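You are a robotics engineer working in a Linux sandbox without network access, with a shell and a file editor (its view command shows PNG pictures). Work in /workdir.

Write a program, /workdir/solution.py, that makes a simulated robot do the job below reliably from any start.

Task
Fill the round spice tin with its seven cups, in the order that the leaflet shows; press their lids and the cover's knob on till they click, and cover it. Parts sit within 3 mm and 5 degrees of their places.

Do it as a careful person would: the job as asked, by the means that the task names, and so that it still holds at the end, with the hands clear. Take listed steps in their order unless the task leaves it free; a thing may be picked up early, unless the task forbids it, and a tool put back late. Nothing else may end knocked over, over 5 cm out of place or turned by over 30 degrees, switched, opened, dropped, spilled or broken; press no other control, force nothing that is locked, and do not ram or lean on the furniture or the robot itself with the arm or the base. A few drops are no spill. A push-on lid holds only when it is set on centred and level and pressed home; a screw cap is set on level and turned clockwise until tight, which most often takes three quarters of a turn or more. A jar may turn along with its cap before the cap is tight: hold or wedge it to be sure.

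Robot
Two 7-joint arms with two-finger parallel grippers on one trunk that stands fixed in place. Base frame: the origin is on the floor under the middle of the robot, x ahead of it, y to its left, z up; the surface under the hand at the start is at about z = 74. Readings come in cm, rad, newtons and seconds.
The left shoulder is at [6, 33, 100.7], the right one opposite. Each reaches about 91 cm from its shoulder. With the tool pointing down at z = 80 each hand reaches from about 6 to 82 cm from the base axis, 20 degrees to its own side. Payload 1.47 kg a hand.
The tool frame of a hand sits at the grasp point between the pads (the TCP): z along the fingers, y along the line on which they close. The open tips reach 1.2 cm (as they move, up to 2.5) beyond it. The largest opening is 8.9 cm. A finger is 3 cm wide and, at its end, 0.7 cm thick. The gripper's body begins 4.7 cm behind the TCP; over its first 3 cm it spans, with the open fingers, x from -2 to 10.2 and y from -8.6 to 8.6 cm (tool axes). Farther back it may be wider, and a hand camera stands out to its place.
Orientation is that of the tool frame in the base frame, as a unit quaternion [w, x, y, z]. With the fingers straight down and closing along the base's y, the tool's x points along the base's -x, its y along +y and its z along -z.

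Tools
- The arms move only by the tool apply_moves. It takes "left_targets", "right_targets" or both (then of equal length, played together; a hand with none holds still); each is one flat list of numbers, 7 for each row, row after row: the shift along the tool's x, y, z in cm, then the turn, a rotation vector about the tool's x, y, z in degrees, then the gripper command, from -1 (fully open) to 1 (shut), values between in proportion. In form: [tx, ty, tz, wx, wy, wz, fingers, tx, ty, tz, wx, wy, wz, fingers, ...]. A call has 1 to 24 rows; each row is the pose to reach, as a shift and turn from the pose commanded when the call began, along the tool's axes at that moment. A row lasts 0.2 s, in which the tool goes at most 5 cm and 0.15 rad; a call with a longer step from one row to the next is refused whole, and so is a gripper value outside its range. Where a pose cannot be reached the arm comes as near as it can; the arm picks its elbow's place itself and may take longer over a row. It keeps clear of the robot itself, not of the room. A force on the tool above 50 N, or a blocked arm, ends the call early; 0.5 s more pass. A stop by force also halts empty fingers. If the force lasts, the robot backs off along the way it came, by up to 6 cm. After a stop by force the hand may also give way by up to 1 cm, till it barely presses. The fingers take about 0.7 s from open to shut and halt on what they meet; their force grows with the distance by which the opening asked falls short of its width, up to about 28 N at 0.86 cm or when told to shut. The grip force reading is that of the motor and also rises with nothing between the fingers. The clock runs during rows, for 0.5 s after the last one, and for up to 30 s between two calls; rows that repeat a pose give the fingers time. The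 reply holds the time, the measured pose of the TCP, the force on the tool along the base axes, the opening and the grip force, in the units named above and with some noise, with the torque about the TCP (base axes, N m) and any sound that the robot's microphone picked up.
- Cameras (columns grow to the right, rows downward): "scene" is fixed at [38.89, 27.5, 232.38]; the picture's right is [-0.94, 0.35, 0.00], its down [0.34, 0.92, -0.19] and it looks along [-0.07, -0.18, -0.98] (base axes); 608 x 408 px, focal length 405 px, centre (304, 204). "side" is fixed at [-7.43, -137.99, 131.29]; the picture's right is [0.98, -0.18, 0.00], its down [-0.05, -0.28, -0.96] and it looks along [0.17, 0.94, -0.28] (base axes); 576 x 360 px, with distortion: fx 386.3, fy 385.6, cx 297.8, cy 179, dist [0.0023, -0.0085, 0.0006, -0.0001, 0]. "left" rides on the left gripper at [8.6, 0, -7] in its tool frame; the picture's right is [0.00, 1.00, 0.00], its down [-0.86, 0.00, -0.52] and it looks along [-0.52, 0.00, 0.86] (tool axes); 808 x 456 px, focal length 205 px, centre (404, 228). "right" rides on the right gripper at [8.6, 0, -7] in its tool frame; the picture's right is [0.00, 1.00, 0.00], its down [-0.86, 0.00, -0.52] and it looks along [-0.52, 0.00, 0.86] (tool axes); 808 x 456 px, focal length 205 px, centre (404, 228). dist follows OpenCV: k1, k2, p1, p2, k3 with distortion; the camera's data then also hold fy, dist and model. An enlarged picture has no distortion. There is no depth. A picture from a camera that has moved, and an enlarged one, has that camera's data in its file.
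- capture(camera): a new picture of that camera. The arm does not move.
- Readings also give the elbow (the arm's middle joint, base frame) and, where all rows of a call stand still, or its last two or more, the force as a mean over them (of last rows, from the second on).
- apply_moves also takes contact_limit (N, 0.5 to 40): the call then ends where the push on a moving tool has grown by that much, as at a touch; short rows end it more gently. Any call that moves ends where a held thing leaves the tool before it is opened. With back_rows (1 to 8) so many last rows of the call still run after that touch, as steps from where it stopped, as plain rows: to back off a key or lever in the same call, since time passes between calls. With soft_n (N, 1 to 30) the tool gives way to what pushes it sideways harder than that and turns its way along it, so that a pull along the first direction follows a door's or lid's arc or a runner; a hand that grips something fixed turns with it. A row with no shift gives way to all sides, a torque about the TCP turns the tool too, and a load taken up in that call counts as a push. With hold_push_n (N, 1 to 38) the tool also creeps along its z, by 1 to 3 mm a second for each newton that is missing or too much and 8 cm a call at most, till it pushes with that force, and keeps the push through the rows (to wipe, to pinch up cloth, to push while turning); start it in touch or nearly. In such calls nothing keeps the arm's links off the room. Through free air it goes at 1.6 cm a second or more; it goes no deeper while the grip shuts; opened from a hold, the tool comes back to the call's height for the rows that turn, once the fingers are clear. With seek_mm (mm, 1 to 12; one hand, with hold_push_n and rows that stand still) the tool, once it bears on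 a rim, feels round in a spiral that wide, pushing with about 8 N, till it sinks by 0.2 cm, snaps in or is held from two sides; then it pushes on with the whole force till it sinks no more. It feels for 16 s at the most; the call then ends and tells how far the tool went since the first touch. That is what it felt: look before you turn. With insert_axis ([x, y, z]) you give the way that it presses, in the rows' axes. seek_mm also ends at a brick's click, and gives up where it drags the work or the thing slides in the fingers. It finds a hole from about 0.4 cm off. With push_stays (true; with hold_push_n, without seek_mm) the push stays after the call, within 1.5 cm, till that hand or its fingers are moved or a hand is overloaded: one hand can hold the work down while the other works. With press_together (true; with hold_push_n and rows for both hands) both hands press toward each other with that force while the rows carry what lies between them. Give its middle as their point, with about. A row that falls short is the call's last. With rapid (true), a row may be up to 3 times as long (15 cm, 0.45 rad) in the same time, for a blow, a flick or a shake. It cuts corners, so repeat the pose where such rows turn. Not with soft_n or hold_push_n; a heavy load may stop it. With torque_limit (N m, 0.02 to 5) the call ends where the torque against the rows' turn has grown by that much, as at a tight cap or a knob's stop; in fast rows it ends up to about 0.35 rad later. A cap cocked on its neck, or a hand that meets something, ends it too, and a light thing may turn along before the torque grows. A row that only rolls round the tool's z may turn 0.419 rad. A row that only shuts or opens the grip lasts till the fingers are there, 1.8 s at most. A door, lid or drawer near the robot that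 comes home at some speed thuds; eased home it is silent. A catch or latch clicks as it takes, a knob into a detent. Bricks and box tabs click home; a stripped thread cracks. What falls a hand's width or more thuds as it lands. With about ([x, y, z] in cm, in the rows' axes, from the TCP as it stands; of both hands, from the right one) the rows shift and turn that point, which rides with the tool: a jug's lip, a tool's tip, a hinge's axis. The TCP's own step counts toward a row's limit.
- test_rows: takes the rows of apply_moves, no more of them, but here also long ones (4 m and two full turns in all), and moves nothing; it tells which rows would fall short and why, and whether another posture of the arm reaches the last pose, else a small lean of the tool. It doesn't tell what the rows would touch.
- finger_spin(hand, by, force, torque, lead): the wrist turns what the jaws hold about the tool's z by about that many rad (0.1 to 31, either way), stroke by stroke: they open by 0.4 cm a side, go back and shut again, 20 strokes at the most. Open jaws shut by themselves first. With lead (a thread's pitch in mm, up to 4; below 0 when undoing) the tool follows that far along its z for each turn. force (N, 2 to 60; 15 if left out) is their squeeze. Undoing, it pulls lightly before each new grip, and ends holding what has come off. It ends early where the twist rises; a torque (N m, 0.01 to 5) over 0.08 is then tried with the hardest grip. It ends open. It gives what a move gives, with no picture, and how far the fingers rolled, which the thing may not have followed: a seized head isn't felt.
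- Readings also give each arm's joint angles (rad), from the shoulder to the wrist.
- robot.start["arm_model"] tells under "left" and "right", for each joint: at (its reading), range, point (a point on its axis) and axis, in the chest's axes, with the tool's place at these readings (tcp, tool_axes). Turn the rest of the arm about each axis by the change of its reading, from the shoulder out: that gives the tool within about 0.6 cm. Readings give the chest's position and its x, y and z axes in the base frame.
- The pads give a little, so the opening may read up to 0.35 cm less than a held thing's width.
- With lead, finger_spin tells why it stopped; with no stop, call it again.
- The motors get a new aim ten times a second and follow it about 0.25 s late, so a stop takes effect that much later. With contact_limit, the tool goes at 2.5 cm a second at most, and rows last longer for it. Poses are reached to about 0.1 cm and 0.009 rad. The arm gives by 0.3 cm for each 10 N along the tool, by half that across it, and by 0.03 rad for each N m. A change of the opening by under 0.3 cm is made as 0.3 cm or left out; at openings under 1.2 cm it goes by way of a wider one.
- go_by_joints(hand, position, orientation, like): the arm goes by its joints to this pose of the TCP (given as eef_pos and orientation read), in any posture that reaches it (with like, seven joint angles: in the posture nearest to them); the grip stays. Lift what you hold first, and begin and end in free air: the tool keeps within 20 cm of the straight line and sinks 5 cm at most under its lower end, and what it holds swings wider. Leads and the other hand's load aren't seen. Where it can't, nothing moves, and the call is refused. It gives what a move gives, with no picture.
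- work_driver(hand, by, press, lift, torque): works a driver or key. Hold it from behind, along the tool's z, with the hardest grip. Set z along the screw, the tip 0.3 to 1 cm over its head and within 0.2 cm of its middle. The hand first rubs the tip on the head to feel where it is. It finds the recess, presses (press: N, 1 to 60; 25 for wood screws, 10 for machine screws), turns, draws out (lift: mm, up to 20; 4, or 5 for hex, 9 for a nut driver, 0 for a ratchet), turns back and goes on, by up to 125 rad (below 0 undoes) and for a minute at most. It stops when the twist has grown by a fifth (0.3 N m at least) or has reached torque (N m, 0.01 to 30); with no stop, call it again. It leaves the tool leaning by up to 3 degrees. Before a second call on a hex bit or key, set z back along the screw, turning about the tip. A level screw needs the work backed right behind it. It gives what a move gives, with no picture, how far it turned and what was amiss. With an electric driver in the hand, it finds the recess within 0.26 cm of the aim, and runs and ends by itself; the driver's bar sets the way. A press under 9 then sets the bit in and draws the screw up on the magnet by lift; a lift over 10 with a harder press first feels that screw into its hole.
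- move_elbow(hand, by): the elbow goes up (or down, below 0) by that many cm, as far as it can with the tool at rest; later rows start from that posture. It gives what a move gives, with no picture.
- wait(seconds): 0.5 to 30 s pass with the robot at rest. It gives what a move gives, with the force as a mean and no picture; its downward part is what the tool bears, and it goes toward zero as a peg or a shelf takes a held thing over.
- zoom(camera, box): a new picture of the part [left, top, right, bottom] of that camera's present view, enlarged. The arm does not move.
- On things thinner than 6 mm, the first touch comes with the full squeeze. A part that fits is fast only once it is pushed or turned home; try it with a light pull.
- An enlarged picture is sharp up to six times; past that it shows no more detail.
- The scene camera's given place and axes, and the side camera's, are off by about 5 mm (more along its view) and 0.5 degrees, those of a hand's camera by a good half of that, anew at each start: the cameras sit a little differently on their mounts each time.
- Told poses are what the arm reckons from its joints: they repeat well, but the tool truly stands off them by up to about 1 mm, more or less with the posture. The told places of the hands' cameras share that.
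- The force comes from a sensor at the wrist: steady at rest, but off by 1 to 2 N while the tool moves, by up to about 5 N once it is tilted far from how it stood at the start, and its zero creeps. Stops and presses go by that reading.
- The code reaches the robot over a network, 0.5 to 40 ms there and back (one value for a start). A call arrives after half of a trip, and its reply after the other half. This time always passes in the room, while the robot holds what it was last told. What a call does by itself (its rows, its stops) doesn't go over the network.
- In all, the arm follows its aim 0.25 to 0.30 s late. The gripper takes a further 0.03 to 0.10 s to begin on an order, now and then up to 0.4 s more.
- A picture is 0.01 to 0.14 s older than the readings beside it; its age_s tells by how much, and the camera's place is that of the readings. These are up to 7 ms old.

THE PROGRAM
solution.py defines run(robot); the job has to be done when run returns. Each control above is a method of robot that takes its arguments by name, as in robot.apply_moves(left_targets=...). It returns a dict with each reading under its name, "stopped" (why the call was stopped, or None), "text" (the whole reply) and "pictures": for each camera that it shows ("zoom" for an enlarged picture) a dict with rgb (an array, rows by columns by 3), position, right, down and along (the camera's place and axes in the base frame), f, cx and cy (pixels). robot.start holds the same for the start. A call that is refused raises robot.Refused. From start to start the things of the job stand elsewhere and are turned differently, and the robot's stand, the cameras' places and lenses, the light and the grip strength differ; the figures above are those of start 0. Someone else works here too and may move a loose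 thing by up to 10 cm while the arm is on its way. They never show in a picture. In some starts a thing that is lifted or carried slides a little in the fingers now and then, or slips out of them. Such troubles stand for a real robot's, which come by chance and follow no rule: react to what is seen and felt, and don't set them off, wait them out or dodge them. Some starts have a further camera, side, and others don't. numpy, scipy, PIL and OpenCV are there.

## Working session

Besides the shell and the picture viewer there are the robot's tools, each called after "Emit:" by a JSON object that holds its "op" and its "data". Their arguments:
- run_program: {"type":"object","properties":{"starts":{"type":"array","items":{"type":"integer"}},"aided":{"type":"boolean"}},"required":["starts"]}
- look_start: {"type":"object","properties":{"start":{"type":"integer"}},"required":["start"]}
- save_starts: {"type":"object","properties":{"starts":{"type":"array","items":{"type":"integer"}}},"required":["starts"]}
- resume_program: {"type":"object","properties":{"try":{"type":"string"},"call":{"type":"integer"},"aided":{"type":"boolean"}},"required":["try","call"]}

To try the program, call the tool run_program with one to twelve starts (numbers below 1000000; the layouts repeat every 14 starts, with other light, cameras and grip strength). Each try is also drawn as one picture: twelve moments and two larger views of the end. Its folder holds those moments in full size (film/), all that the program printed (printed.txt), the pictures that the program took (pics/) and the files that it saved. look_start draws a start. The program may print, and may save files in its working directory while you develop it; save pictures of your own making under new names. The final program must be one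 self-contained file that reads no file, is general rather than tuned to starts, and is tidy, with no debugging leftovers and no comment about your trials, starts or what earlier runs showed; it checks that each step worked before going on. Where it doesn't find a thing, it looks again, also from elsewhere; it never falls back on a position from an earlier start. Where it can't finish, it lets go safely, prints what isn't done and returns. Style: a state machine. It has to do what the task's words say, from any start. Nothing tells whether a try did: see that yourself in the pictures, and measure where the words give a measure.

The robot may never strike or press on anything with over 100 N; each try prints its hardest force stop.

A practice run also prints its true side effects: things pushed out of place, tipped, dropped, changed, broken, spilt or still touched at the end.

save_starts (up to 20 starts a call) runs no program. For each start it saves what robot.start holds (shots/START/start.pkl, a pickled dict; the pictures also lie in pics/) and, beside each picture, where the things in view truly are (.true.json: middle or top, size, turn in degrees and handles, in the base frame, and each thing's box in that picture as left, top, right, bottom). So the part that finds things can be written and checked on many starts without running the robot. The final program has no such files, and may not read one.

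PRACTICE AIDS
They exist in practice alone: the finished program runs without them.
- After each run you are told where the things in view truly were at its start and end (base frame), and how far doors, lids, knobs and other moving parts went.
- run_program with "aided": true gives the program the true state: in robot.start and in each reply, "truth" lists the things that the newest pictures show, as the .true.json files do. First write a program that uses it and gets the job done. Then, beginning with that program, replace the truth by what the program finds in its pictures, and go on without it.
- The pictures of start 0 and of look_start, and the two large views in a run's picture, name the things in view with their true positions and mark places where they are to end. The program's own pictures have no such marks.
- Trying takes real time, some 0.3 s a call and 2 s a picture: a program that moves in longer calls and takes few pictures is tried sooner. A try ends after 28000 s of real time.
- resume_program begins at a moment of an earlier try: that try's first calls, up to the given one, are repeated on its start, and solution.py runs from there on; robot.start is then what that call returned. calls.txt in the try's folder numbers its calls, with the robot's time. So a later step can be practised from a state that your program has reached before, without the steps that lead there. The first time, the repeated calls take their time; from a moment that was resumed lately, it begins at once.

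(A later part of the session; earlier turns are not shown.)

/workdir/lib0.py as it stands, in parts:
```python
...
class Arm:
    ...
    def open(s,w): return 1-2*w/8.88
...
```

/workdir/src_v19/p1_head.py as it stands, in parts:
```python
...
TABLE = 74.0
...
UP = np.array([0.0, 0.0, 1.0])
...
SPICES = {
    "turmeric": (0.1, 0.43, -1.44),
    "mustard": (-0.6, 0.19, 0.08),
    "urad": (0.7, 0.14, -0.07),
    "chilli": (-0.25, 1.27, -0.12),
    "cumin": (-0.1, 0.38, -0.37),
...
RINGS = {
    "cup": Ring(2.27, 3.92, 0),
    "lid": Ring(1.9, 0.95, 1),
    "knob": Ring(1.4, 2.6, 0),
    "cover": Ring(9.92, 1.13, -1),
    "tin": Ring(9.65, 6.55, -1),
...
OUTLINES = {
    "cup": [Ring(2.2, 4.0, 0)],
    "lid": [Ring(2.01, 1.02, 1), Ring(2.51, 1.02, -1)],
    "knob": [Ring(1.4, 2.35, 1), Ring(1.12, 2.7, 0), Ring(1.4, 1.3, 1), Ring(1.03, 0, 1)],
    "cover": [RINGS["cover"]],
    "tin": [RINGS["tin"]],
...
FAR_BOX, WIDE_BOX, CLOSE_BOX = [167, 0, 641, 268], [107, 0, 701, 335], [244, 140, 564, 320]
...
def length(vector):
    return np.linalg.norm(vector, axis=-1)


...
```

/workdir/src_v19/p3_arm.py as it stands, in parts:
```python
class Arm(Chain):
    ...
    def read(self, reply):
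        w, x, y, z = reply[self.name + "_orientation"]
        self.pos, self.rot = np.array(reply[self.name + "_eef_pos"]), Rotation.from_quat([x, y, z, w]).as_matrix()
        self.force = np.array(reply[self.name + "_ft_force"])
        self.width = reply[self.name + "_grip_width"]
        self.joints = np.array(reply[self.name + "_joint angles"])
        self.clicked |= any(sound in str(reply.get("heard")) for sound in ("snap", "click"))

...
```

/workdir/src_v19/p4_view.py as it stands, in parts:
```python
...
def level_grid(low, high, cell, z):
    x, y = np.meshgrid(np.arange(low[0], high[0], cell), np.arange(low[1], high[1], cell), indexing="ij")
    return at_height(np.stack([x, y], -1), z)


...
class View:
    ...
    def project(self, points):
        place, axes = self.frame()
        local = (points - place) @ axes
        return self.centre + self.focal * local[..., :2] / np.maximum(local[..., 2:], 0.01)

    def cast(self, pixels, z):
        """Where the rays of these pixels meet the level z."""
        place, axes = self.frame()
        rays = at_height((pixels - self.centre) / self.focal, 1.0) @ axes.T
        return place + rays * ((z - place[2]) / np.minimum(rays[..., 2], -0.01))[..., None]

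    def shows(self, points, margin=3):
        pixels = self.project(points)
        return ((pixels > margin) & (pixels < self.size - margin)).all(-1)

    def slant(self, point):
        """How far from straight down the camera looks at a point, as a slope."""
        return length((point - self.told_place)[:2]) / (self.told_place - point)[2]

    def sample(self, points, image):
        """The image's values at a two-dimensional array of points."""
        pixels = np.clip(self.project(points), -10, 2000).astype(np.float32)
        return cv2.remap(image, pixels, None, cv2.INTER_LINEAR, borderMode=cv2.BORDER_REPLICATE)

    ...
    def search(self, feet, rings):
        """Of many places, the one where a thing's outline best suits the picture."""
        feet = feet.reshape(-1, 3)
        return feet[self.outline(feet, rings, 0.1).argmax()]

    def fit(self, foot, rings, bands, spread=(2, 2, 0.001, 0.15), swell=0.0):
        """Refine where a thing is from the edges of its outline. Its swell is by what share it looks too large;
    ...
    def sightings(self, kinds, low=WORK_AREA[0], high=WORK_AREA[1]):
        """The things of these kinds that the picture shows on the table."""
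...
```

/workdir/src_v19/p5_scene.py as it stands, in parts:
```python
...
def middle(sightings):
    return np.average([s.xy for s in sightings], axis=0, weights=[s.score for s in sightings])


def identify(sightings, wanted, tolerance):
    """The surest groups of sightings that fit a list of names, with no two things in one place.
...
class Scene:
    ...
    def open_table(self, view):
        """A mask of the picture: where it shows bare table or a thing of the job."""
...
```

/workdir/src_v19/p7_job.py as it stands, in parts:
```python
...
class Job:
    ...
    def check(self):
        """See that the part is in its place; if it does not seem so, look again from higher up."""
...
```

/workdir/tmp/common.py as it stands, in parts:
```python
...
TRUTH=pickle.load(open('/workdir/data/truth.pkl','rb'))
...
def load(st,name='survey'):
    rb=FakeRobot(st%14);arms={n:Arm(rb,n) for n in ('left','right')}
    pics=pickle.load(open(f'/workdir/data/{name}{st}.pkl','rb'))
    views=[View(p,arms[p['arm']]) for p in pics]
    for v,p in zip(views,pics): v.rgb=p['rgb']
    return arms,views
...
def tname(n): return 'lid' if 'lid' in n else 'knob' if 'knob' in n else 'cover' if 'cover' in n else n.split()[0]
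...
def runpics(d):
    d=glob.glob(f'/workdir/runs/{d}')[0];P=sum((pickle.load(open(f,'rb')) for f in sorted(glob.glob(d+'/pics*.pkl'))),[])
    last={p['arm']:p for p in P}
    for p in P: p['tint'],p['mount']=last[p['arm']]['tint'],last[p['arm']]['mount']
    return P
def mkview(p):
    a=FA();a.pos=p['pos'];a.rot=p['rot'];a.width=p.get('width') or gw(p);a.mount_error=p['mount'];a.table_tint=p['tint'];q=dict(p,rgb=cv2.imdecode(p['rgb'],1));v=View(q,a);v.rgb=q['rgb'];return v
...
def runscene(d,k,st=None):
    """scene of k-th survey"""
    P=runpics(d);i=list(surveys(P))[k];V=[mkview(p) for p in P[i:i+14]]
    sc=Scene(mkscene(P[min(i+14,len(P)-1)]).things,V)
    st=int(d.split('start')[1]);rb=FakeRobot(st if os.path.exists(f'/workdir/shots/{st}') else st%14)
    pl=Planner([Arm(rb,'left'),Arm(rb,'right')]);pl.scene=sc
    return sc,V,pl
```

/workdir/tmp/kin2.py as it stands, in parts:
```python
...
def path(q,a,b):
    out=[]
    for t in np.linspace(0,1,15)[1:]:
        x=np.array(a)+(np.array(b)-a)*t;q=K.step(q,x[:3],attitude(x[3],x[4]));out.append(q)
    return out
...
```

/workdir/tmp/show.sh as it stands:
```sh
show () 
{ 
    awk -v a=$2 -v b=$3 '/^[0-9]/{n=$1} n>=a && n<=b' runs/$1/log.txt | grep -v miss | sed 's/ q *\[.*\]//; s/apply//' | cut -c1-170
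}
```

```bash
cd /workdir; cat > tmp/f7.py <<'EOF'
exec(open('tmp/common.py').read())
sc,V,pl=runscene('020_start200',2)
t=next(t for t in sc.things if t.kind=='lid' and not t.base)
v=min(V,key=lambda v:v.slant(t.foot)+9*(not v.shows(t.foot,40)))
for px in ((1062-690,329),(1105-690,310)):
    p=v.cast(np.array(px)*v.size[0]/708,75.0);p[2]=74;print(p)
    for w in V:
        if w.shows(p):
            tints = cv2.GaussianBlur(w.tints, (0, 0), 1.2) - w.arm.table_tint
            print(w.arm.name if hasattr(w.arm,'name') else '',round(length(p-w.told_place)),round(w.slant(p),1),w.sample(p[None,None],tints)[0,0],w.sample(p[None,None],sc.open_table(w))[0,0],end=' | ')
    print()
EOF
python3 tmp/f7.py
python3 - <<'EOF'
import glob,re,collections,numpy as np
R=collections.defaultdict(list)
for f in sorted(glob.glob('/workdir/runs/020*/log.txt')):
    s=open(f).read()
    for m in re.finditer(r'fit (\w+) (\w+) share ([\d.]+) swell (\S+) slant (\S+)',s): R[m[1],m[2]].append((float(m[3]),abs(float(m[4])),float(m[5])))
    print(f[18:26],re.findall(r'identify 0.7 (.*)',s)[0],'extra probes',len(re.findall(r'probe \[(?!0\. 0\.\])',s)))
for k,a in sorted(R.items()): a=np.array(a);print(k,len(a),'share',np.sort(a[:,0])[:8],'swell',np.sort(a[:,1])[-4:])
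EOF
```

```text
[ 57.86 -28.4   74.  ]
 58 0.9 [0.22 0.01 0.05] 255 |  50 0.5 [ 1.07  0.12 -0.01] 0 |  44 0.3 [0.83 0.07 0.07] 0 |  43 0.2 [1.12 0.12 0.  ] 0 |  44 0.2 [-1.18  0.01  0.04] 0 |  37 0.8 [0.45 0.06 0.02] 0 |  39 0.9 [-0.11 -0.01  0.03] 0 | 
[ 58.34 -34.96  74.  ]
 63 1.0 [-0.04 -0.02  0.04] 0 |  53 0.6 [ 0.89  0.1  -0.  ] 0 |  46 0.4 [0.93 0.07 0.07] 0 |  44 0.3 [ 1.15  0.12 -0.  ] 0 |  45 0.2 [-0.77  0.02  0.07] 0 |  43 1.1 [-0.27 -0.06  0.02] 100 | 
start200 17 17 [(2.24, 'mustard'), (2.67, 'chilli'), (2.71, 'cover')] extra probes 0
start201 17 17 [(2.43, 'lid'), (2.47, 'mustard'), (2.59, 'tin')] extra probes 5
start202 17 17 [(1.85, 'cover'), (2.04, 'mustard'), (2.53, 'turmeric')] extra probes 0
start203 17 17 [(2.13, 'mustard'), (2.43, 'chilli'), (2.47, 'urad')] extra probes 7
start204 17 17 [(2.57, 'tin'), (2.62, 'masoor'), (2.64, 'chilli')] extra probes 0
start205 17 17 [(2.07, 'cumin'), (2.6, 'mustard'), (2.64, 'cover')] extra probes 0
start206 17 17 [(2.49, 'mustard'), (2.52, 'lid'), (2.56, 'chilli')] extra probes 0
start207 17 17 [(2.57, 'mustard'), (2.59, 'cover'), (2.61, 'cumin')] extra probes 11
start208 17 17 [(2.51, 'mustard'), (2.67, 'cardamom'), (2.67, 'cover')] extra probes 5
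start209 17 17 [(1.61, 'lid'), (2.29, 'masoor'), (2.48, 'mustard')] extra probes 9
start210 17 17 [(2.29, 'tin'), (2.61, 'cover'), (2.64, 'cardamom')] extra probes 4
start211 17 17 [(2.27, 'mustard'), (2.56, 'chilli'), (2.58, 'cardamom')] extra probes 0
('aim', 'cover') 23 share [0.47 0.58 0.74 0.75 0.75 0.75 0.76 0.76] swell [0.143 0.162 0.178 0.23 ]
('aim', 'cup') 172 share [0.26 0.31 0.35 0.38 0.38 0.39 0.39 0.42] swell [0.089 0.095 0.098 0.108]
('aim', 'knob') 14 share [1.18 1.22 1.29 1.32 1.35 1.36 1.38 1.43] swell [0.029 0.029 0.03  0.033]
('aim', 'lid') 83 share [0.31 0.35 0.36 0.43 0.47 0.51 0.69 0.69] swell [0.05  0.052 0.056 0.06 ]
('aim', 'tin') 84 share [0.47 0.51 0.53 0.53 0.54 0.54 0.54 0.54] swell [0.123 0.212 0.221 0.222]
('approach', 'cover') 22 share [0.69 0.69 0.71 0.71 0.72 0.72 0.74 0.74] swell [0.15  0.176 0.197 0.225]
('approach', 'cup') 184 share [0.   0.   0.14 0.19 0.64 0.71 0.72 0.72] swell [0.101 0.104 0.113 0.151]
('approach', 'knob') 30 share [1.75 1.83 2.   2.   2.   2.   2.   2.  ] swell [0.017 0.021 0.023 0.029]
('approach', 'lid') 166 share [0.32 0.47 0.61 0.62 0.78 0.79 0.81 0.81] swell [0.057 0.058 0.066 0.068]
('check', 'cover') 11 share [0.88 0.89 0.89 0.89 0.89 0.89 0.89 0.89] swell [0.136 0.152 0.165 0.171]
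('check', 'cup') 89 share [0.83 0.83 0.83 0.86 0.86 0.86 0.88 0.88] swell [0.085 0.088 0.088 0.097]
('check', 'knob') 25 share [1.9  1.92 1.92 1.93 1.93 1.94 1.97 2.  ] swell [0.025 0.026 0.028 0.038]
('check', 'lid') 166 share [1.68 1.74 1.78 1.82 1.85 1.88 1.9  1.92] swell [0.063 0.063 0.07  0.081]
('look', 'cover') 11 share [0.92 0.93 0.93 0.93 0.94 0.96 0.96 0.97] swell [0.098 0.1   0.105 0.109]
('look', 'cup') 94 share [0.82 0.85 0.86 0.9  0.92 0.92 0.93 0.93] swell [0.097 0.097 0.098 0.099]
('look', 'knob') 15 share [1.75 1.79 1.82 1.83 1.9  1.96 2.   2.  ] swell [0.014 0.015 0.019 0.032]
('look', 'lid') 83 share [1.51 1.65 1.81 1.83 1.83 1.83 1.86 1.92] swell [0.046 0.049 0.053 0.055]
('look', 'tin') 11 share [0.82 0.85 0.85 0.88 0.88 0.88 0.88 0.88] swell [0.044 0.047 0.052 0.055]
('press', 'knob') 11 share [1.86 2.08 2.1  2.15 2.17 2.21 2.22 2.24] swell [0.011 0.012 0.021 0.022]
('press', 'lid') 83 share [1.83 1.92 1.92 1.92 1.93 1.93 1.94 1.96] swell [0.065 0.066 0.067 0.07 ]
('survey', 'tin') 28 share [0.54 0.54 0.6  0.6  0.61 0.62 0.71 0.71] swell [0.067 0.07  0.072 0.078]
```

```bash
cd /workdir; cat > tmp/pr.py <<'EOF'
import glob,re,sys
for f in sorted(glob.glob(f'/workdir/runs/{sys.argv[1]}/log.txt')):
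    B=open(f).read().split('\n== ')
    for i,b in enumerate(B):
        pr=re.findall(r'probe (.*)',b)
        if len(pr)>1:
            L=[l for l in b.split('\n') if ' apply ' in l]
            print(f[18:26],b.split('\n')[0][9:],'call',L[0].split()[0],L[0].split()[3],len(pr),pr[-1],'z',[re.search(r'([\d.]+)\] f',l)[1] for l in L if 'stopped' in l][:14])
            print('      ',' | '.join(re.findall(r'fit aim (.*)',B[i-1])),'||',re.findall(r'fit check.*(\[.*)',B[i+2]))
EOF
python3 tmp/pr.py '020*'; python3 tmp/pr.py '01[689]*' | grep -c call
```

```text
start201 mustard [45.66  9.37 74.  ] call 85 l 3 [0.13 0.23] z ['80.65', '80.56', '80.68', '80.64', '79.28', '79.28']
       tin share 0.75 swell -0.015 slant 0.6 [60.52 17.77 74.  ] | cup share 0.69 swell -0.098 slant 0.72 [64.15 19.74 83.44] || ['[66.11 20.5  74.4 ]']
start201 knob [76.89  9.92 74.  ] call 555 l 4 [-0.06  0.11] z ['79.46', '79.45', '79.58', '79.58', '79.5', '79.49', '78.68', '78.68']
       cover share 0.81 swell -0.132 slant 0.67 [67.97 39.12 74.  ] | knob share 1.86 swell -0.022 slant 1.52 [67.9  38.98 83.44] || ['[68.06 39.16 75.4 ]']
start203 mustard [49.78 25.35 74.  ] call 85 l 2 [0.26 0.  ] z ['80.66', '80.7', '79.29', '79.29']
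       tin share 0.68 swell 0.094 slant 0.61 [59.7   9.57 74.  ] | cup share 0.56 swell -0.086 slant 0.72 [63.63 11.67 83.46] || ['[65.22 12.49 74.4 ]']
start203 urad [32.98 -0.74 74.  ] call 115 l 7 [ 0.13 -0.23] z ['80.73', '80.74', '80.8', '80.8', '80.96', '80.96', '80.99', '80.99', '80.98', '80.98', '80.73', '80.72', '79.29', '79.29']
       tin share 0.83 swell 0.078 slant 0.6 [59.81  9.72 74.  ] | cup share 0.42 swell 0.034 slant 0.73 [63.72  7.81 83.62] || ['[65.18  6.42 74.4 ]']
start207 mustard [42.9   8.39 74.  ] call 87 l 3 [0.13 0.23] z ['80.81', '80.81', '80.85', '80.83', '79.4', '79.39']
       tin share 0.75 swell 0.039 slant 0.6 [60.43  8.16 74.  ] | cup share 0.46 swell -0.108 slant 0.73 [64.14 10.21 83.46] || ['[65.91 10.92 74.4 ]']
start207 lid [50.24 28.89 74.  ] call 274 l 8 [0.26 0.  ] z ['81.98', '81.91', '82.07', '82.02', '82.08', '81.99', '82.08', '82.08', '82.07', '82.07', '82.08', '82.08', '82.09', '82.09']
       cup share 0.93 swell -0.059 slant 0.34 [60.24  8.06 74.4 ] | lid share 0.9 swell -0.052 slant 0.82 [58.52  9.29 83.45] || ['[60.28  8.09 77.85]']
start207 lid [43.09 37.71 74.  ] call 387 l 2 [0.13 0.  ] z ['82.11', '82.08', '81.88', '81.59', '81.59']
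       cup share 0.88 swell 0.071 slant 0.34 [65.46  4.81 74.4 ] | lid share 0.9 swell -0.041 slant 0.82 [63.62  5.84 83.43] || ['[65.45  4.74 77.85]']
start207 lid [44.18 17.62 74.  ] call 580 l 2 [0.13 0.  ] z ['82.1', '82.1', '81.5', '81.5']
       cup share 0.96 swell -0.055 slant 0.33 [60.7  14.08 74.4 ] | lid share 0.86 swell -0.06 slant 0.82 [58.73 14.95 83.49] || ['[60.62 14.16 77.85]']
start208 chilli [73.1  -5.04 74.  ] call 139 r 6 [-0.13 -0.23] z ['80.55', '80.55', '80.7', '80.72', '80.79', '80.8', '80.89', '80.89', '80.72', '80.76', '79.21', '79.21']
       tin share 0.6 swell 0.212 slant 0.06 [63.9  10.22 74.  ] | cup share 0.65 swell 0.023 slant 0.61 [64.45  1.42 83.44] || ['[64.31  4.01 74.4 ]']
start209 chilli [69.06  5.1  74.  ] call 135 l 5 [-0.26  0.  ] z ['80.68', '80.61', '80.99', '80.99', '80.87', '80.88', '80.7', '80.71', '80.15', '79.28', '79.28']
       tin share 0.81 swell 0.004 slant 0.6 [58.78 20.38 74.  ] | cup share 0.53 swell -0.078 slant 0.72 [59.25 16.28 83.5 ] || ['[58.76 14.35 74.4 ]']
start209 masoor [38.74 27.76 74.  ] call 236 l 6 [-0.13 -0.23] z ['80.62', '80.62', '80.79', '80.77', '80.91', '80.91', '80.92', '80.92', '80.65', '80.69', '80.02', '79.22', '79.21']
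       tin share 0.58 swell -0.046 slant 0.02 [58.73 20.55 74.  ] | cup share 0.43 swell -0.026 slant 0.73 [58.65 28.76 83.53] || ['[58.47 26.67 74.4 ]']
start210 lid [ 62.61 -11.9   74.  ] call 484 r 5 [-0.13  0.  ] z ['81.94', '81.94', '82.05', '82.03', '82.05', '81.94', '82.01', '82.05', '82.05', '81.53', '81.52']
       cup share 0.94 swell -0.008 slant 0.24 [70.52 -0.76 74.4 ] | lid share 1.01 swell 0.018 slant 0.66 [67.91 -2.1  83.42] || ['[70.42 -0.82 77.85]']
2
```

```bash
cd /workdir; cat > tmp/f8.py <<'EOF'
exec(open('tmp/common.py').read())
import re
for d in sorted(glob.glob('runs/'+sys.argv[1])):
    st=int(d.split('start')[1]);T=[(tname(n),c[:2]) for n,c in TRUTH[st%14]]
    B=open(d+'/log.txt').read().split('\n== ');E={'l':[],'r':[]};L={'l':[],'r':[]}
    for b in B:
        if b.startswith('look') or b.startswith('approach'):
            z=re.findall(r'zoom (\w)',b);f=re.findall(r'fit \w+ (cup|lid) .*\[(.*)\]',b)
            if f:
                xy=np.array(f[-1][1].split(),float)[:2];e=min((xy-c for n,c in T),key=length)
                if length(e)<1: (L if b.startswith('look') else E)[z[-1]].append(e)
    m={}
    if os.path.exists(d+'/pics.pkl'): m={p['arm'][0]:p['mount']*[1,1,1,57,57,57] for p in runpics(d[5:])}
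    print(d[5:],*[f'{a}: look {np.mean(L[a],0)} {length(np.array(L[a])).max():.2f} close {np.mean(E[a],0)} {length(np.array(E[a])).max():.2f} {m.get(a,"")}' for a in 'lr' if L[a]])
EOF
python3 tmp/f8.py '016*';python3 tmp/f8.py '019*'; python3 tmp/f8.py '020*'
```

```text
016_start101
016_start103
016_start105
016_start106
016_start107
016_start108
016_start109
016_start110
019_start3 l: look [0.07 0.01] 0.14 close [0.11 0.04] 0.18 [ 0.27 -0.15  0.41 -0.16  0.11  0.46] r: look [-0.    0.07] 0.20 close [-0.06  0.07] 0.43 [-0.08  0.09 -0.26 -0.05 -0.03  0.14]
019_start9 l: look [0.12 0.02] 0.29 close [0.12 0.07] 0.19 [ 0.33  0.21  0.01 -0.11 -0.19  0.15] r: look [ 0.03 -0.04] 0.08 close [ 0.01 -0.04] 0.07 [ 0.04 -0.   -0.14 -0.03 -0.01  0.07]
020_start200 l: look [ 0.06 -0.05] 0.18 close [ 0.09 -0.03] 0.64 [ 0.13  0.14  0.23 -0.18  0.05 -0.19] r: look [0.07 0.05] 0.10 close [0.02 0.08] 0.11 [ 0.25  0.05 -0.22 -0.11 -0.22  0.12]
020_start201 l: look [ 0.15 -0.09] 0.32 close [ 0.2  -0.08] 0.38 [ 0.07  0.08  0.35  0.1   0.21 -0.1 ] r: look [0.13 0.06] 0.21 close [0.13 0.05] 0.21 [-0.18 -0.2   0.41  0.01 -0.09  0.34]
020_start202 l: look [0.04 0.04] 0.18 close [0.02 0.05] 0.54 [ 0.15 -0.05 -0.83  0.09  0.38  0.02]
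020_start203 l: look [ 0.   -0.12] 0.23 close [ 0.08 -0.13] 0.26 [-0.09 -0.28  0.32 -0.34  0.01 -0.16] r: look [-0.02  0.05] 0.12 close [0.02 0.06] 0.09 [-0.07  0.24  0.3   0.15  0.27  0.43]
020_start204 l: look [0.06 0.  ] 0.17 close [ 0.12 -0.  ] 0.24 [-0.14 -0.1   0.33  0.15 -0.1   0.13] r: look [0.11 0.05] 0.25 close [0.12 0.03] 0.17 [ 0.34  0.09  0.29 -0.11  0.12 -0.07]
020_start205 l: look [0.05 0.14] 0.30 close [0.04 0.09] 0.18 [ 0.13  0.09  0.15  0.31  0.29 -0.1 ] r: look [0.08 0.18] 0.23 close [0.13 0.16] 0.24 [ 0.16 -0.   -0.09 -0.14  0.15  0.11]
020_start206 l: look [-0.01 -0.02] 0.14 close [ 0.03 -0.03] 0.12 [ 0.5  -0.46 -0.07  0.06 -0.06 -0.09] r: look [0.01 0.11] 0.15 close [0.06 0.11] 0.15 [-0.14 -0.1   0.69  0.23  0.04 -0.01]
020_start207 l: look [ 0.06 -0.27] 0.41 close [ 0.21 -0.38] 0.51 [ 0.31 -0.34  0.58  0.1  -0.03 -0.24] r: look [ 0.04 -0.02] 0.11 close [0.08 0.02] 0.14 [-0.04  0.18  0.27 -0.02  0.06  0.29]
020_start208 l: look [ 0.09 -0.02] 0.16 close [ 0.13 -0.03] 0.22 [ 0.27  0.08 -0.   -0.17 -0.16  0.29] r: look [-0.04  0.04] 0.09 close [-0.11  0.08] 0.21 [ 0.01  0.22 -0.38 -0.02 -0.3  -0.  ]
020_start209 l: look [ 0.12 -0.05] 0.25 close [ 0.19 -0.09] 0.34 [-0.03 -0.17  0.34  0.28  0.22  0.04] r: look [0.05 0.05] 0.11 close [0.14 0.11] 0.23 [ 0.3  -0.04  0.56 -0.2  -0.27  0.2 ]
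020_start210 l: look [ 0.07 -0.05] 0.14 close [ 0.13 -0.08] 0.23 [-0.31  0.17  0.44 -0.22  0.32 -0.16] r: look [0.06 0.04] 0.36 close [0.04 0.06] 0.35 [-0.18  0.42  0.62  0.1  -0.17 -0.13]
020_start211 l: look [ 0.03 -0.14] 0.17 close [ 0.16 -0.15] 0.23 [-0.08 -0.11  0.39 -0.48 -0.23  0.04] r: look [ 0.06 -0.02] 0.21 close [0.14 0.03] 0.20 [-0.12  0.   -0.34  0.31 -0.01 -0.25]
```

```bash
cd /workdir; cat > tmp/g1.py <<'EOF'
exec(open('tmp/common.py').read())
# collect calibration data from a run: rows of (arm, place, axes, ray, z, weight, group, call, state)
for d in sorted(glob.glob('runs/020*'))[int(sys.argv[1])::2]:
    P=runpics(d[5:]);V=[mkview(p) for p in P[:14]]
    for v,p in zip(V,P): v.p=p
    S=[s for v in V for s in v.sightings(['cup','lid'])]
    G=identify(S,[*SPICES,*['lid']*7],.5);rows=[];held=[]
    def row(v,p,pixel,z,w,g): return dict(arm=int(p['arm']=='right'),place=v.told_place,axes=v.told_axes,ray=np.r_[(pixel-v.centre)/v.focal,1],z=z,w=w,g=g,call=p['call'],state=p['state'],pos=p['pos'],rot=p['rot'])
    for g,m in enumerate(G):
        for s in m: rows.append(dict(row(s.view,s.view.p,s.pixel,TABLE+RINGS[s.kind].height,s.score,g),kind=s.kind))
    M=np.array([middle(m) for m in G])
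    for p in P[14:]:
        if p['thing'] is None: continue
        k,n,f,b,fa,y=p['things'][p['thing']]
        if k not in('cup','lid'): continue
        rings=OUTLINES[k];h=rings[0].height
        if p['state'] in('look','approach'):
            v=mkview(p);foot=v.search(level_grid(f[:2]-.96,f[:2]+1,.08,74),rings);foot,sw,sh=v.fit(foot,rings,(.22,.15))
            g=length(M-foot[:2]).argmin()
            if sh>.5 and length(M[g]-foot[:2])<.8: rows.append(dict(row(v,p,v.project(foot+h*UP),74+h,1,g),kind=k))
        if p['state']=='aim' and p['box']==CLOSE_BOX:
            v=mkview(p);f=p['pos']+p['rot']@p['grip']
            foot=v.search(level_grid(f[:2]-.6,f[:2]+.61,.06,f[2]),rings);foot,sw,sh=v.fit(foot,rings,(.22,.15))
            if sh>.5: held.append(dict(row(v,p,v.project(foot+h*UP),foot[2]+h,1,-1),kind=k))
    pickle.dump((rows,held),open(f'data/calrows{d[-3:]}.pkl','wb'))
EOF
(python3 tmp/g1.py 0 & python3 tmp/g1.py 1; wait); cat > tmp/g2.py <<'EOF'
exec(open('tmp/common.py').read())
def pack(R): return {k:np.array([r[k] for r in R]) for k in R[0]}
def cast(D,e):
    e=e.reshape(2,-1)[D['arm']];place=D['place']+np.einsum('nij,nj->ni',D['axes'],e[:,:3])
    ray=D['ray']*np.c_[1+e[:,6],1+e[:,6],np.ones(len(e))]
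    ray=np.einsum('nij,nj->ni',D['axes'],Rotation.from_rotvec(e[:,3:6]).apply(ray))
    return place+ray*((D['z']-place[:,2])/ray[:,2])[:,None]
def cal(R,spread,wc=1):
    D=pack(R);w=D['w']*np.where(D['state']=='survey',1,wc);A=(D['g'][:,None]==D['g'])*w**2;A/=A.sum(1,keepdims=True);sp=np.tile(spread,2)
    def f(x): p=cast(D,x*sp)[:,:2];return np.r_[((p-A@p)*w[:,None]/.05).ravel(),x]
    r=least_squares(f,np.zeros(14),loss='soft_l1');return r.x*sp,np.median(abs(r.fun[:-14]))*.05
def lateral(H,e):
    D=pack(H);y=np.einsum('ni,ni->n',cast(D,e)-D['pos'],D['rot'][:,:,1]);return [np.median(y[D['arm']==a]) if (D['arm']==a).any() else 0 for a in(0,1)]
def first(R,k):
    out=[r for r in R if r['state']=='survey']
    for a in(0,1): out+=[r for r in R if r['state']!='survey' and r['arm']==a][:3*k]
    return out
if __name__=='__main__':
  S0=[.3,.3,.3,.006,.006,.006,1e-6];S1=[.3,.3,.3,.006,.006,.006,.01];A=[]
  for f in sorted(glob.glob('data/calrows*')):
    R,H=pickle.load(open(f,'rb'));o=[]
    for k,sp,wc in((0,S0,1),(0,S1,1),(1,S0,1),(1,S0,2),(1,S1,1),(1,S1,2),(20,S0,1),(20,S1,1)):
        e,res=cal(first(R,k),sp,wc);o+=lateral(H,e)
    A.append(o);print(f[-7:-4],np.array(o),'f',e[[6,13]]*100,round(res,3))
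  print(np.sqrt((np.array(A).reshape(12,-1,2)**2).mean((0,2))).round(3).tolist())
EOF
python3 tmp/g2.py
```

```text
200 [ 0.02 -0.02  0.02 -0.02  0.03  0.02  0.03  0.04  0.03  0.03  0.03  0.04  0.    0.08 -0.    0.08] f [-0.44 -0.22] 0.027
201 [-0.    0.   -0.01  0.   -0.    0.    0.    0.   -0.01  0.   -0.    0.    0.01  0.    0.01  0.  ] f [-0.32 -0.35] 0.04
202 [-0.    0.   -0.01  0.    0.03  0.    0.04  0.    0.03  0.    0.04  0.    0.04  0.    0.04  0.  ] f [-0.09 -0.17] 0.028
203 [-0.02 -0.11 -0.02 -0.11 -0.05 -0.1  -0.06 -0.1  -0.05 -0.1  -0.05 -0.1  -0.   -0.09 -0.   -0.09] f [-0.33 -0.05] 0.027
204 [-0.01  0.01 -0.01  0.01 -0.02  0.01 -0.02  0.01 -0.02  0.01 -0.02  0.01 -0.01  0.   -0.01  0.  ] f [-0.27 -0.21] 0.018
205 [-0.06  0.03 -0.06  0.03 -0.07  0.02 -0.08  0.02 -0.07  0.03 -0.07  0.02 -0.15 -0.03 -0.14 -0.02] f [ 0.09 -0.5 ] 0.03
206 [ 0.03 -0.1   0.03 -0.1   0.05 -0.1   0.06 -0.1   0.05 -0.1   0.06 -0.1   0.03 -0.08  0.03 -0.08] f [-0.31 -0.12] 0.023
207 [0.13 0.   0.09 0.02 0.04 0.02 0.02 0.03 0.03 0.03 0.01 0.03 0.02 0.08 0.02 0.08] f [-1.21 -0.7 ] 0.037
208 [-0.05 -0.04 -0.05 -0.03 -0.05 -0.   -0.04  0.01 -0.04  0.01 -0.04  0.02 -0.01  0.04 -0.01  0.04] f [-0.27  0.66] 0.026
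209 [-0.03 -0.01 -0.03 -0.02 -0.04 -0.   -0.05 -0.   -0.04 -0.01 -0.04 -0.01 -0.03  0.03 -0.03  0.03] f [-0.56 -0.78] 0.029
210 [ 0.02 -0.02  0.01 -0.01  0.04 -0.    0.05  0.    0.02 -0.    0.02  0.01  0.01  0.05  0.    0.05] f [-0.6  -0.21] 0.022
211 [ 0.02 -0.03  0.02 -0.03  0.04 -0.03  0.05 -0.04  0.04 -0.03  0.04 -0.04  0.02 -0.02  0.02 -0.02] f [-0.4  -0.29] 0.029
[0.046, 0.042, 0.042, 0.044, 0.041, 0.043, 0.05, 0.049]
```

```bash
cd /workdir; grep -c probe runs/016*/log.txt | tr '\n' ' '; python3 tmp/pr.py '01[689]*' | grep call | cut -c1-90; cat > tmp/g3.py <<'EOF'
s=open('tmp/g2.py').read();exec(s[:s.index("if __name__")])
def drift(R,e,k):
    D=pack(R);p=cast(D,e)[:,:2];out=[]
    for a in(0,1):
        d=[]
        for g in dict.fromkeys(D['g'][(D['arm']==a)&(D['state']=='approach')]):
            i=np.flatnonzero((D['g']==g)&(D['state']=='look')&(D['arm']==a));j=np.flatnonzero((D['g']==g)&(D['state']=='approach')&(D['arm']==a))
            if len(i) and len(j)>1:
                y=D['rot'][j[1]][:2,1];d.append([(p[j[1]]-p[i[0]])@[-y[1],y[0]],(p[j[1]]-p[i[0]])@y])
        out.append(np.array(d[k:]).reshape(-1,2))
    return out
S0=[.3,.3,.3,.006,.006,.006,1e-6];S1=[.3,.3,.3,.006,.006,.006,.01];C=((0,S0,1),(0,S1,1),(1,S0,1),(1,S0,2),(1,S0,4),(2,S0,2),(2,S1,2),(20,S0,2));A=[[] for c in C]
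for f in sorted(glob.glob('data/calrows*')):
    R,H=pickle.load(open(f,'rb'));o=[]
    for i,(k,sp,wc) in enumerate(C):
        e,res=cal(first(R,k),sp,wc);d=drift(R,e,2);A[i]+=d
        if i in(0,3,7): o+=[np.r_[d[0].mean(0),d[1].mean(0) if len(d[1]) else [0,0]]]
    print(f[-7:-4],*o)
for c,a in zip(C,A): a=np.vstack(a);print(c[0],c[1][6],c[2],np.sqrt((a**2).mean(0)).round(3).tolist(),length(a).max().round(2))
EOF
python3 tmp/g3.py
```

```text
runs/016_start101/log.txt:16 runs/016_start103/log.txt:17 runs/016_start105/log.txt:17 runs/016_start106/log.txt:17 runs/016_start107/log.txt:16 runs/016_start108/log.txt:17 runs/016_start109/log.txt:16 runs/016_start110/log.txt:17 start9/l cumin [34.93 -5.74 74.  ] call 162 r 5 [-0.26  0.  ] z ['81.47', '81.42', '81.6',
start3/l lid [ 51.76 -11.32  74.  ] call 705 l 5 [-0.13  0.  ] z ['81.96', '81.96', '81.94
200 [ 0.07  0.01 -0.02 -0.07] [ 0.06  0.01 -0.02 -0.05] [ 0.02  0.    0.   -0.03]
201 [ 0.09 -0.04 -0.06  0.02] [ 0.07 -0.03 -0.07  0.03] [ 0.02 -0.02 -0.05  0.04]
202 [ 0.01 -0.02  0.    0.  ] [-0.01 -0.01  0.    0.  ] [-0.   -0.01  0.    0.  ]
203 [ 0.09 -0.03  0.04 -0.02] [ 0.03 -0.04 -0.   -0.01] [ 0.01 -0.02  0.   -0.01]
204 [ 0.08 -0.01  0.05 -0.01] [ 0.07 -0.01  0.05 -0.01] [ 0.04 -0.01  0.05 -0.01]
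205 [0.01 0.03 0.06 0.05] [0.   0.02 0.06 0.04] [0.   0.01 0.04 0.03]
206 [ 0.07 -0.03  0.    0.  ] [ 0.04 -0.02  0.    0.  ] [ 0.02 -0.02  0.    0.  ]
207 [ 0.19  0.04  0.06 -0.02] [ 0.12  0.01  0.04 -0.02] [ 0.06  0.01  0.05 -0.01]
208 [ 0.09 -0.03 -0.05 -0.05] [ 0.05 -0.03 -0.04 -0.04] [ 0.05 -0.02 -0.04 -0.03]
209 [ 0.09 -0.01  0.1  -0.02] [ 0.06 -0.01  0.07 -0.02] [ 0.   -0.    0.08 -0.01]
210 [ 0.06 -0.02 -0.   -0.04] [ 0.01 -0.01  0.   -0.04] [ 0.01 -0.02  0.01 -0.02]
211 [  nan   nan  0.09 -0.04] [  nan   nan  0.07 -0.04] [  nan   nan  0.04 -0.03]
0 1e-06 1 [0.092, 0.046] 0.29
0 0.01 1 [0.072, 0.046] 0.24
1 1e-06 1 [0.079, 0.045] 0.28
1 1e-06 2 [0.074, 0.044] 0.25
1 1e-06 4 [0.071, 0.044] 0.24
2 1e-06 2 [0.069, 0.044] 0.25
2 0.01 2 [0.061, 0.044] 0.22
20 1e-06 2 [0.061, 0.04] 0.21/workdir/tmp/g3.py:17: RuntimeWarning: Mean of empty slice.
  if i in(0,3,7): o+=[np.r_[d[0].mean(0),d[1].mean(0) if len(d[1]) else [0,0]]]
numpy/_core/_methods.py:136: RuntimeWarning: invalid value encountered in divide
  ret = um.true_divide(
```

```bash
cd /workdir; python3 - <<'EOF'
import glob,re,numpy as np
np.set_printoptions(precision=3,suppress=True)
A=[]
for f in glob.glob('runs/016*/log.txt'):
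    for m in re.finditer(r'probe.*\n.*\n\s+miss \[(.*?)\] \[(.*?)\]\n.*\n\s+miss \[(.*?)\]',open(f).read()): A.append(np.array((m[1]+' '+m[2]+' '+m[3]).split(),float))
A=np.array(A);print(len(A),A.mean(0),A.std(0),np.percentile(np.hypot(A[:,0],A[:,1]),[50,90,100]),np.corrcoef(A[:,0],A[:,6])[0,1])
EOF
. tmp/show.sh; grep -n "" runs/020_start207/log.txt | sed -n '/:274 /,/== check/p' | cut -d: -f2- | cut -c1-100 | head -24
```

```text
133 [ 0.002  0.004 -0.004  0.008  0.01  -0.014  0.01  -0.     0.284] [0.028 0.029 0.037 0.113 0.12  0.119 0.032 0.03  0.266] [0.032 0.061 0.1  ] 0.42465494252149716
274 423.0 apply l [60.26, 8.1, 87.1] f [0.0, 0.0, -0.2] tq [0.01, 0.0, -0.01] w 1.28 q    
275 426.8 apply l [60.26, 8.09, 82.53] f [-0.3, 0.0, 0.1] tq [0.02, -0.06, -0.01] w 1.28 q    
   probe [0. 0.]
276 427.6 apply l [60.28, 8.09, 82.42] f [0.0, 0.0, 0.0] tq [0.0, 0.0, -0.01] w 1.28 q    
277 429.6 apply l [60.36, 8.06, 81.98] f [1.0, 0.1, 0.5] tq [0.01, -0.07, 0.0] w 1.28 q  stopped in 
278 431.1 apply l [60.38, 8.07, 81.91] f [1.3, 0.0, 0.5] tq [0.02, -0.08, -0.01] w 1.28 q  stopped i
279 431.9 apply l [60.2, 8.06, 82.37] f [0.0, 0.7, -0.3] tq [-0.09, 0.0, -0.01] w 1.28 q    
   probe [0.13 0.  ]
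280 432.6 apply l [60.21, 8.08, 82.37] f [-0.1, 0.3, -0.6] tq [-0.03, -0.03, -0.01] w 1.28 q    
281 434.5 apply l [60.29, 8.1, 82.07] f [0.0, 0.0, 0.0] tq [0.01, -0.03, -0.01] w 1.28 q  stopped in
282 435.8 apply l [60.3, 8.02, 82.02] f [0.2, 0.3, 0.5] tq [0.03, -0.06, 0.0] w 1.28 q  stopped in r
283 436.6 apply l [60.29, 8.02, 82.33] f [0.0, 0.1, -0.5] tq [-0.01, -0.01, -0.01] w 1.28 q    
   probe [0.07 0.11]
284 437.3 apply l [60.24, 8.15, 82.33] f [0.0, 0.0, -0.4] tq [0.01, 0.0, -0.02] w 1.28 q    
285 439.1 apply l [60.31, 8.13, 82.08] f [0.3, -0.2, -0.1] tq [0.01, -0.01, -0.01] w 1.28 q  stopped
286 440.7 apply l [60.35, 8.16, 81.99] f [1.5, -0.3, 0.2] tq [-0.01, -0.04, -0.01] w 1.28 q  stopped
287 441.4 apply l [60.24, 8.17, 82.32] f [0.0, -0.1, -0.5] tq [0.02, 0.0, -0.02] w 1.28 q    
   probe [-0.06  0.11]
288 442.2 apply l [60.2, 8.22, 82.36] f [-0.1, 0.2, -0.5] tq [-0.01, -0.01, -0.01] w 1.28 q    
289 443.6 apply l [60.11, 8.17, 82.08] f [-0.1, -0.1, 0.0] tq [0.02, -0.01, -0.01] w 1.28 q  stopped
290 444.9 apply l [60.13, 8.16, 82.08] f [0.1, -0.2, 0.4] tq [0.01, -0.01, -0.02] w 1.28 q  stopped 
291 445.7 apply l [60.13, 8.18, 82.39] f [0.1, 0.0, -0.4] tq [0.01, 0.01, -0.02] w 1.28 q    
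   probe [-0.13  0.  ]
292 446.4 apply l [60.09, 8.07, 82.39] f [0.0, 0.1, -0.4] tq [0.0, -0.01, -0.02] w 1.28 q    
```

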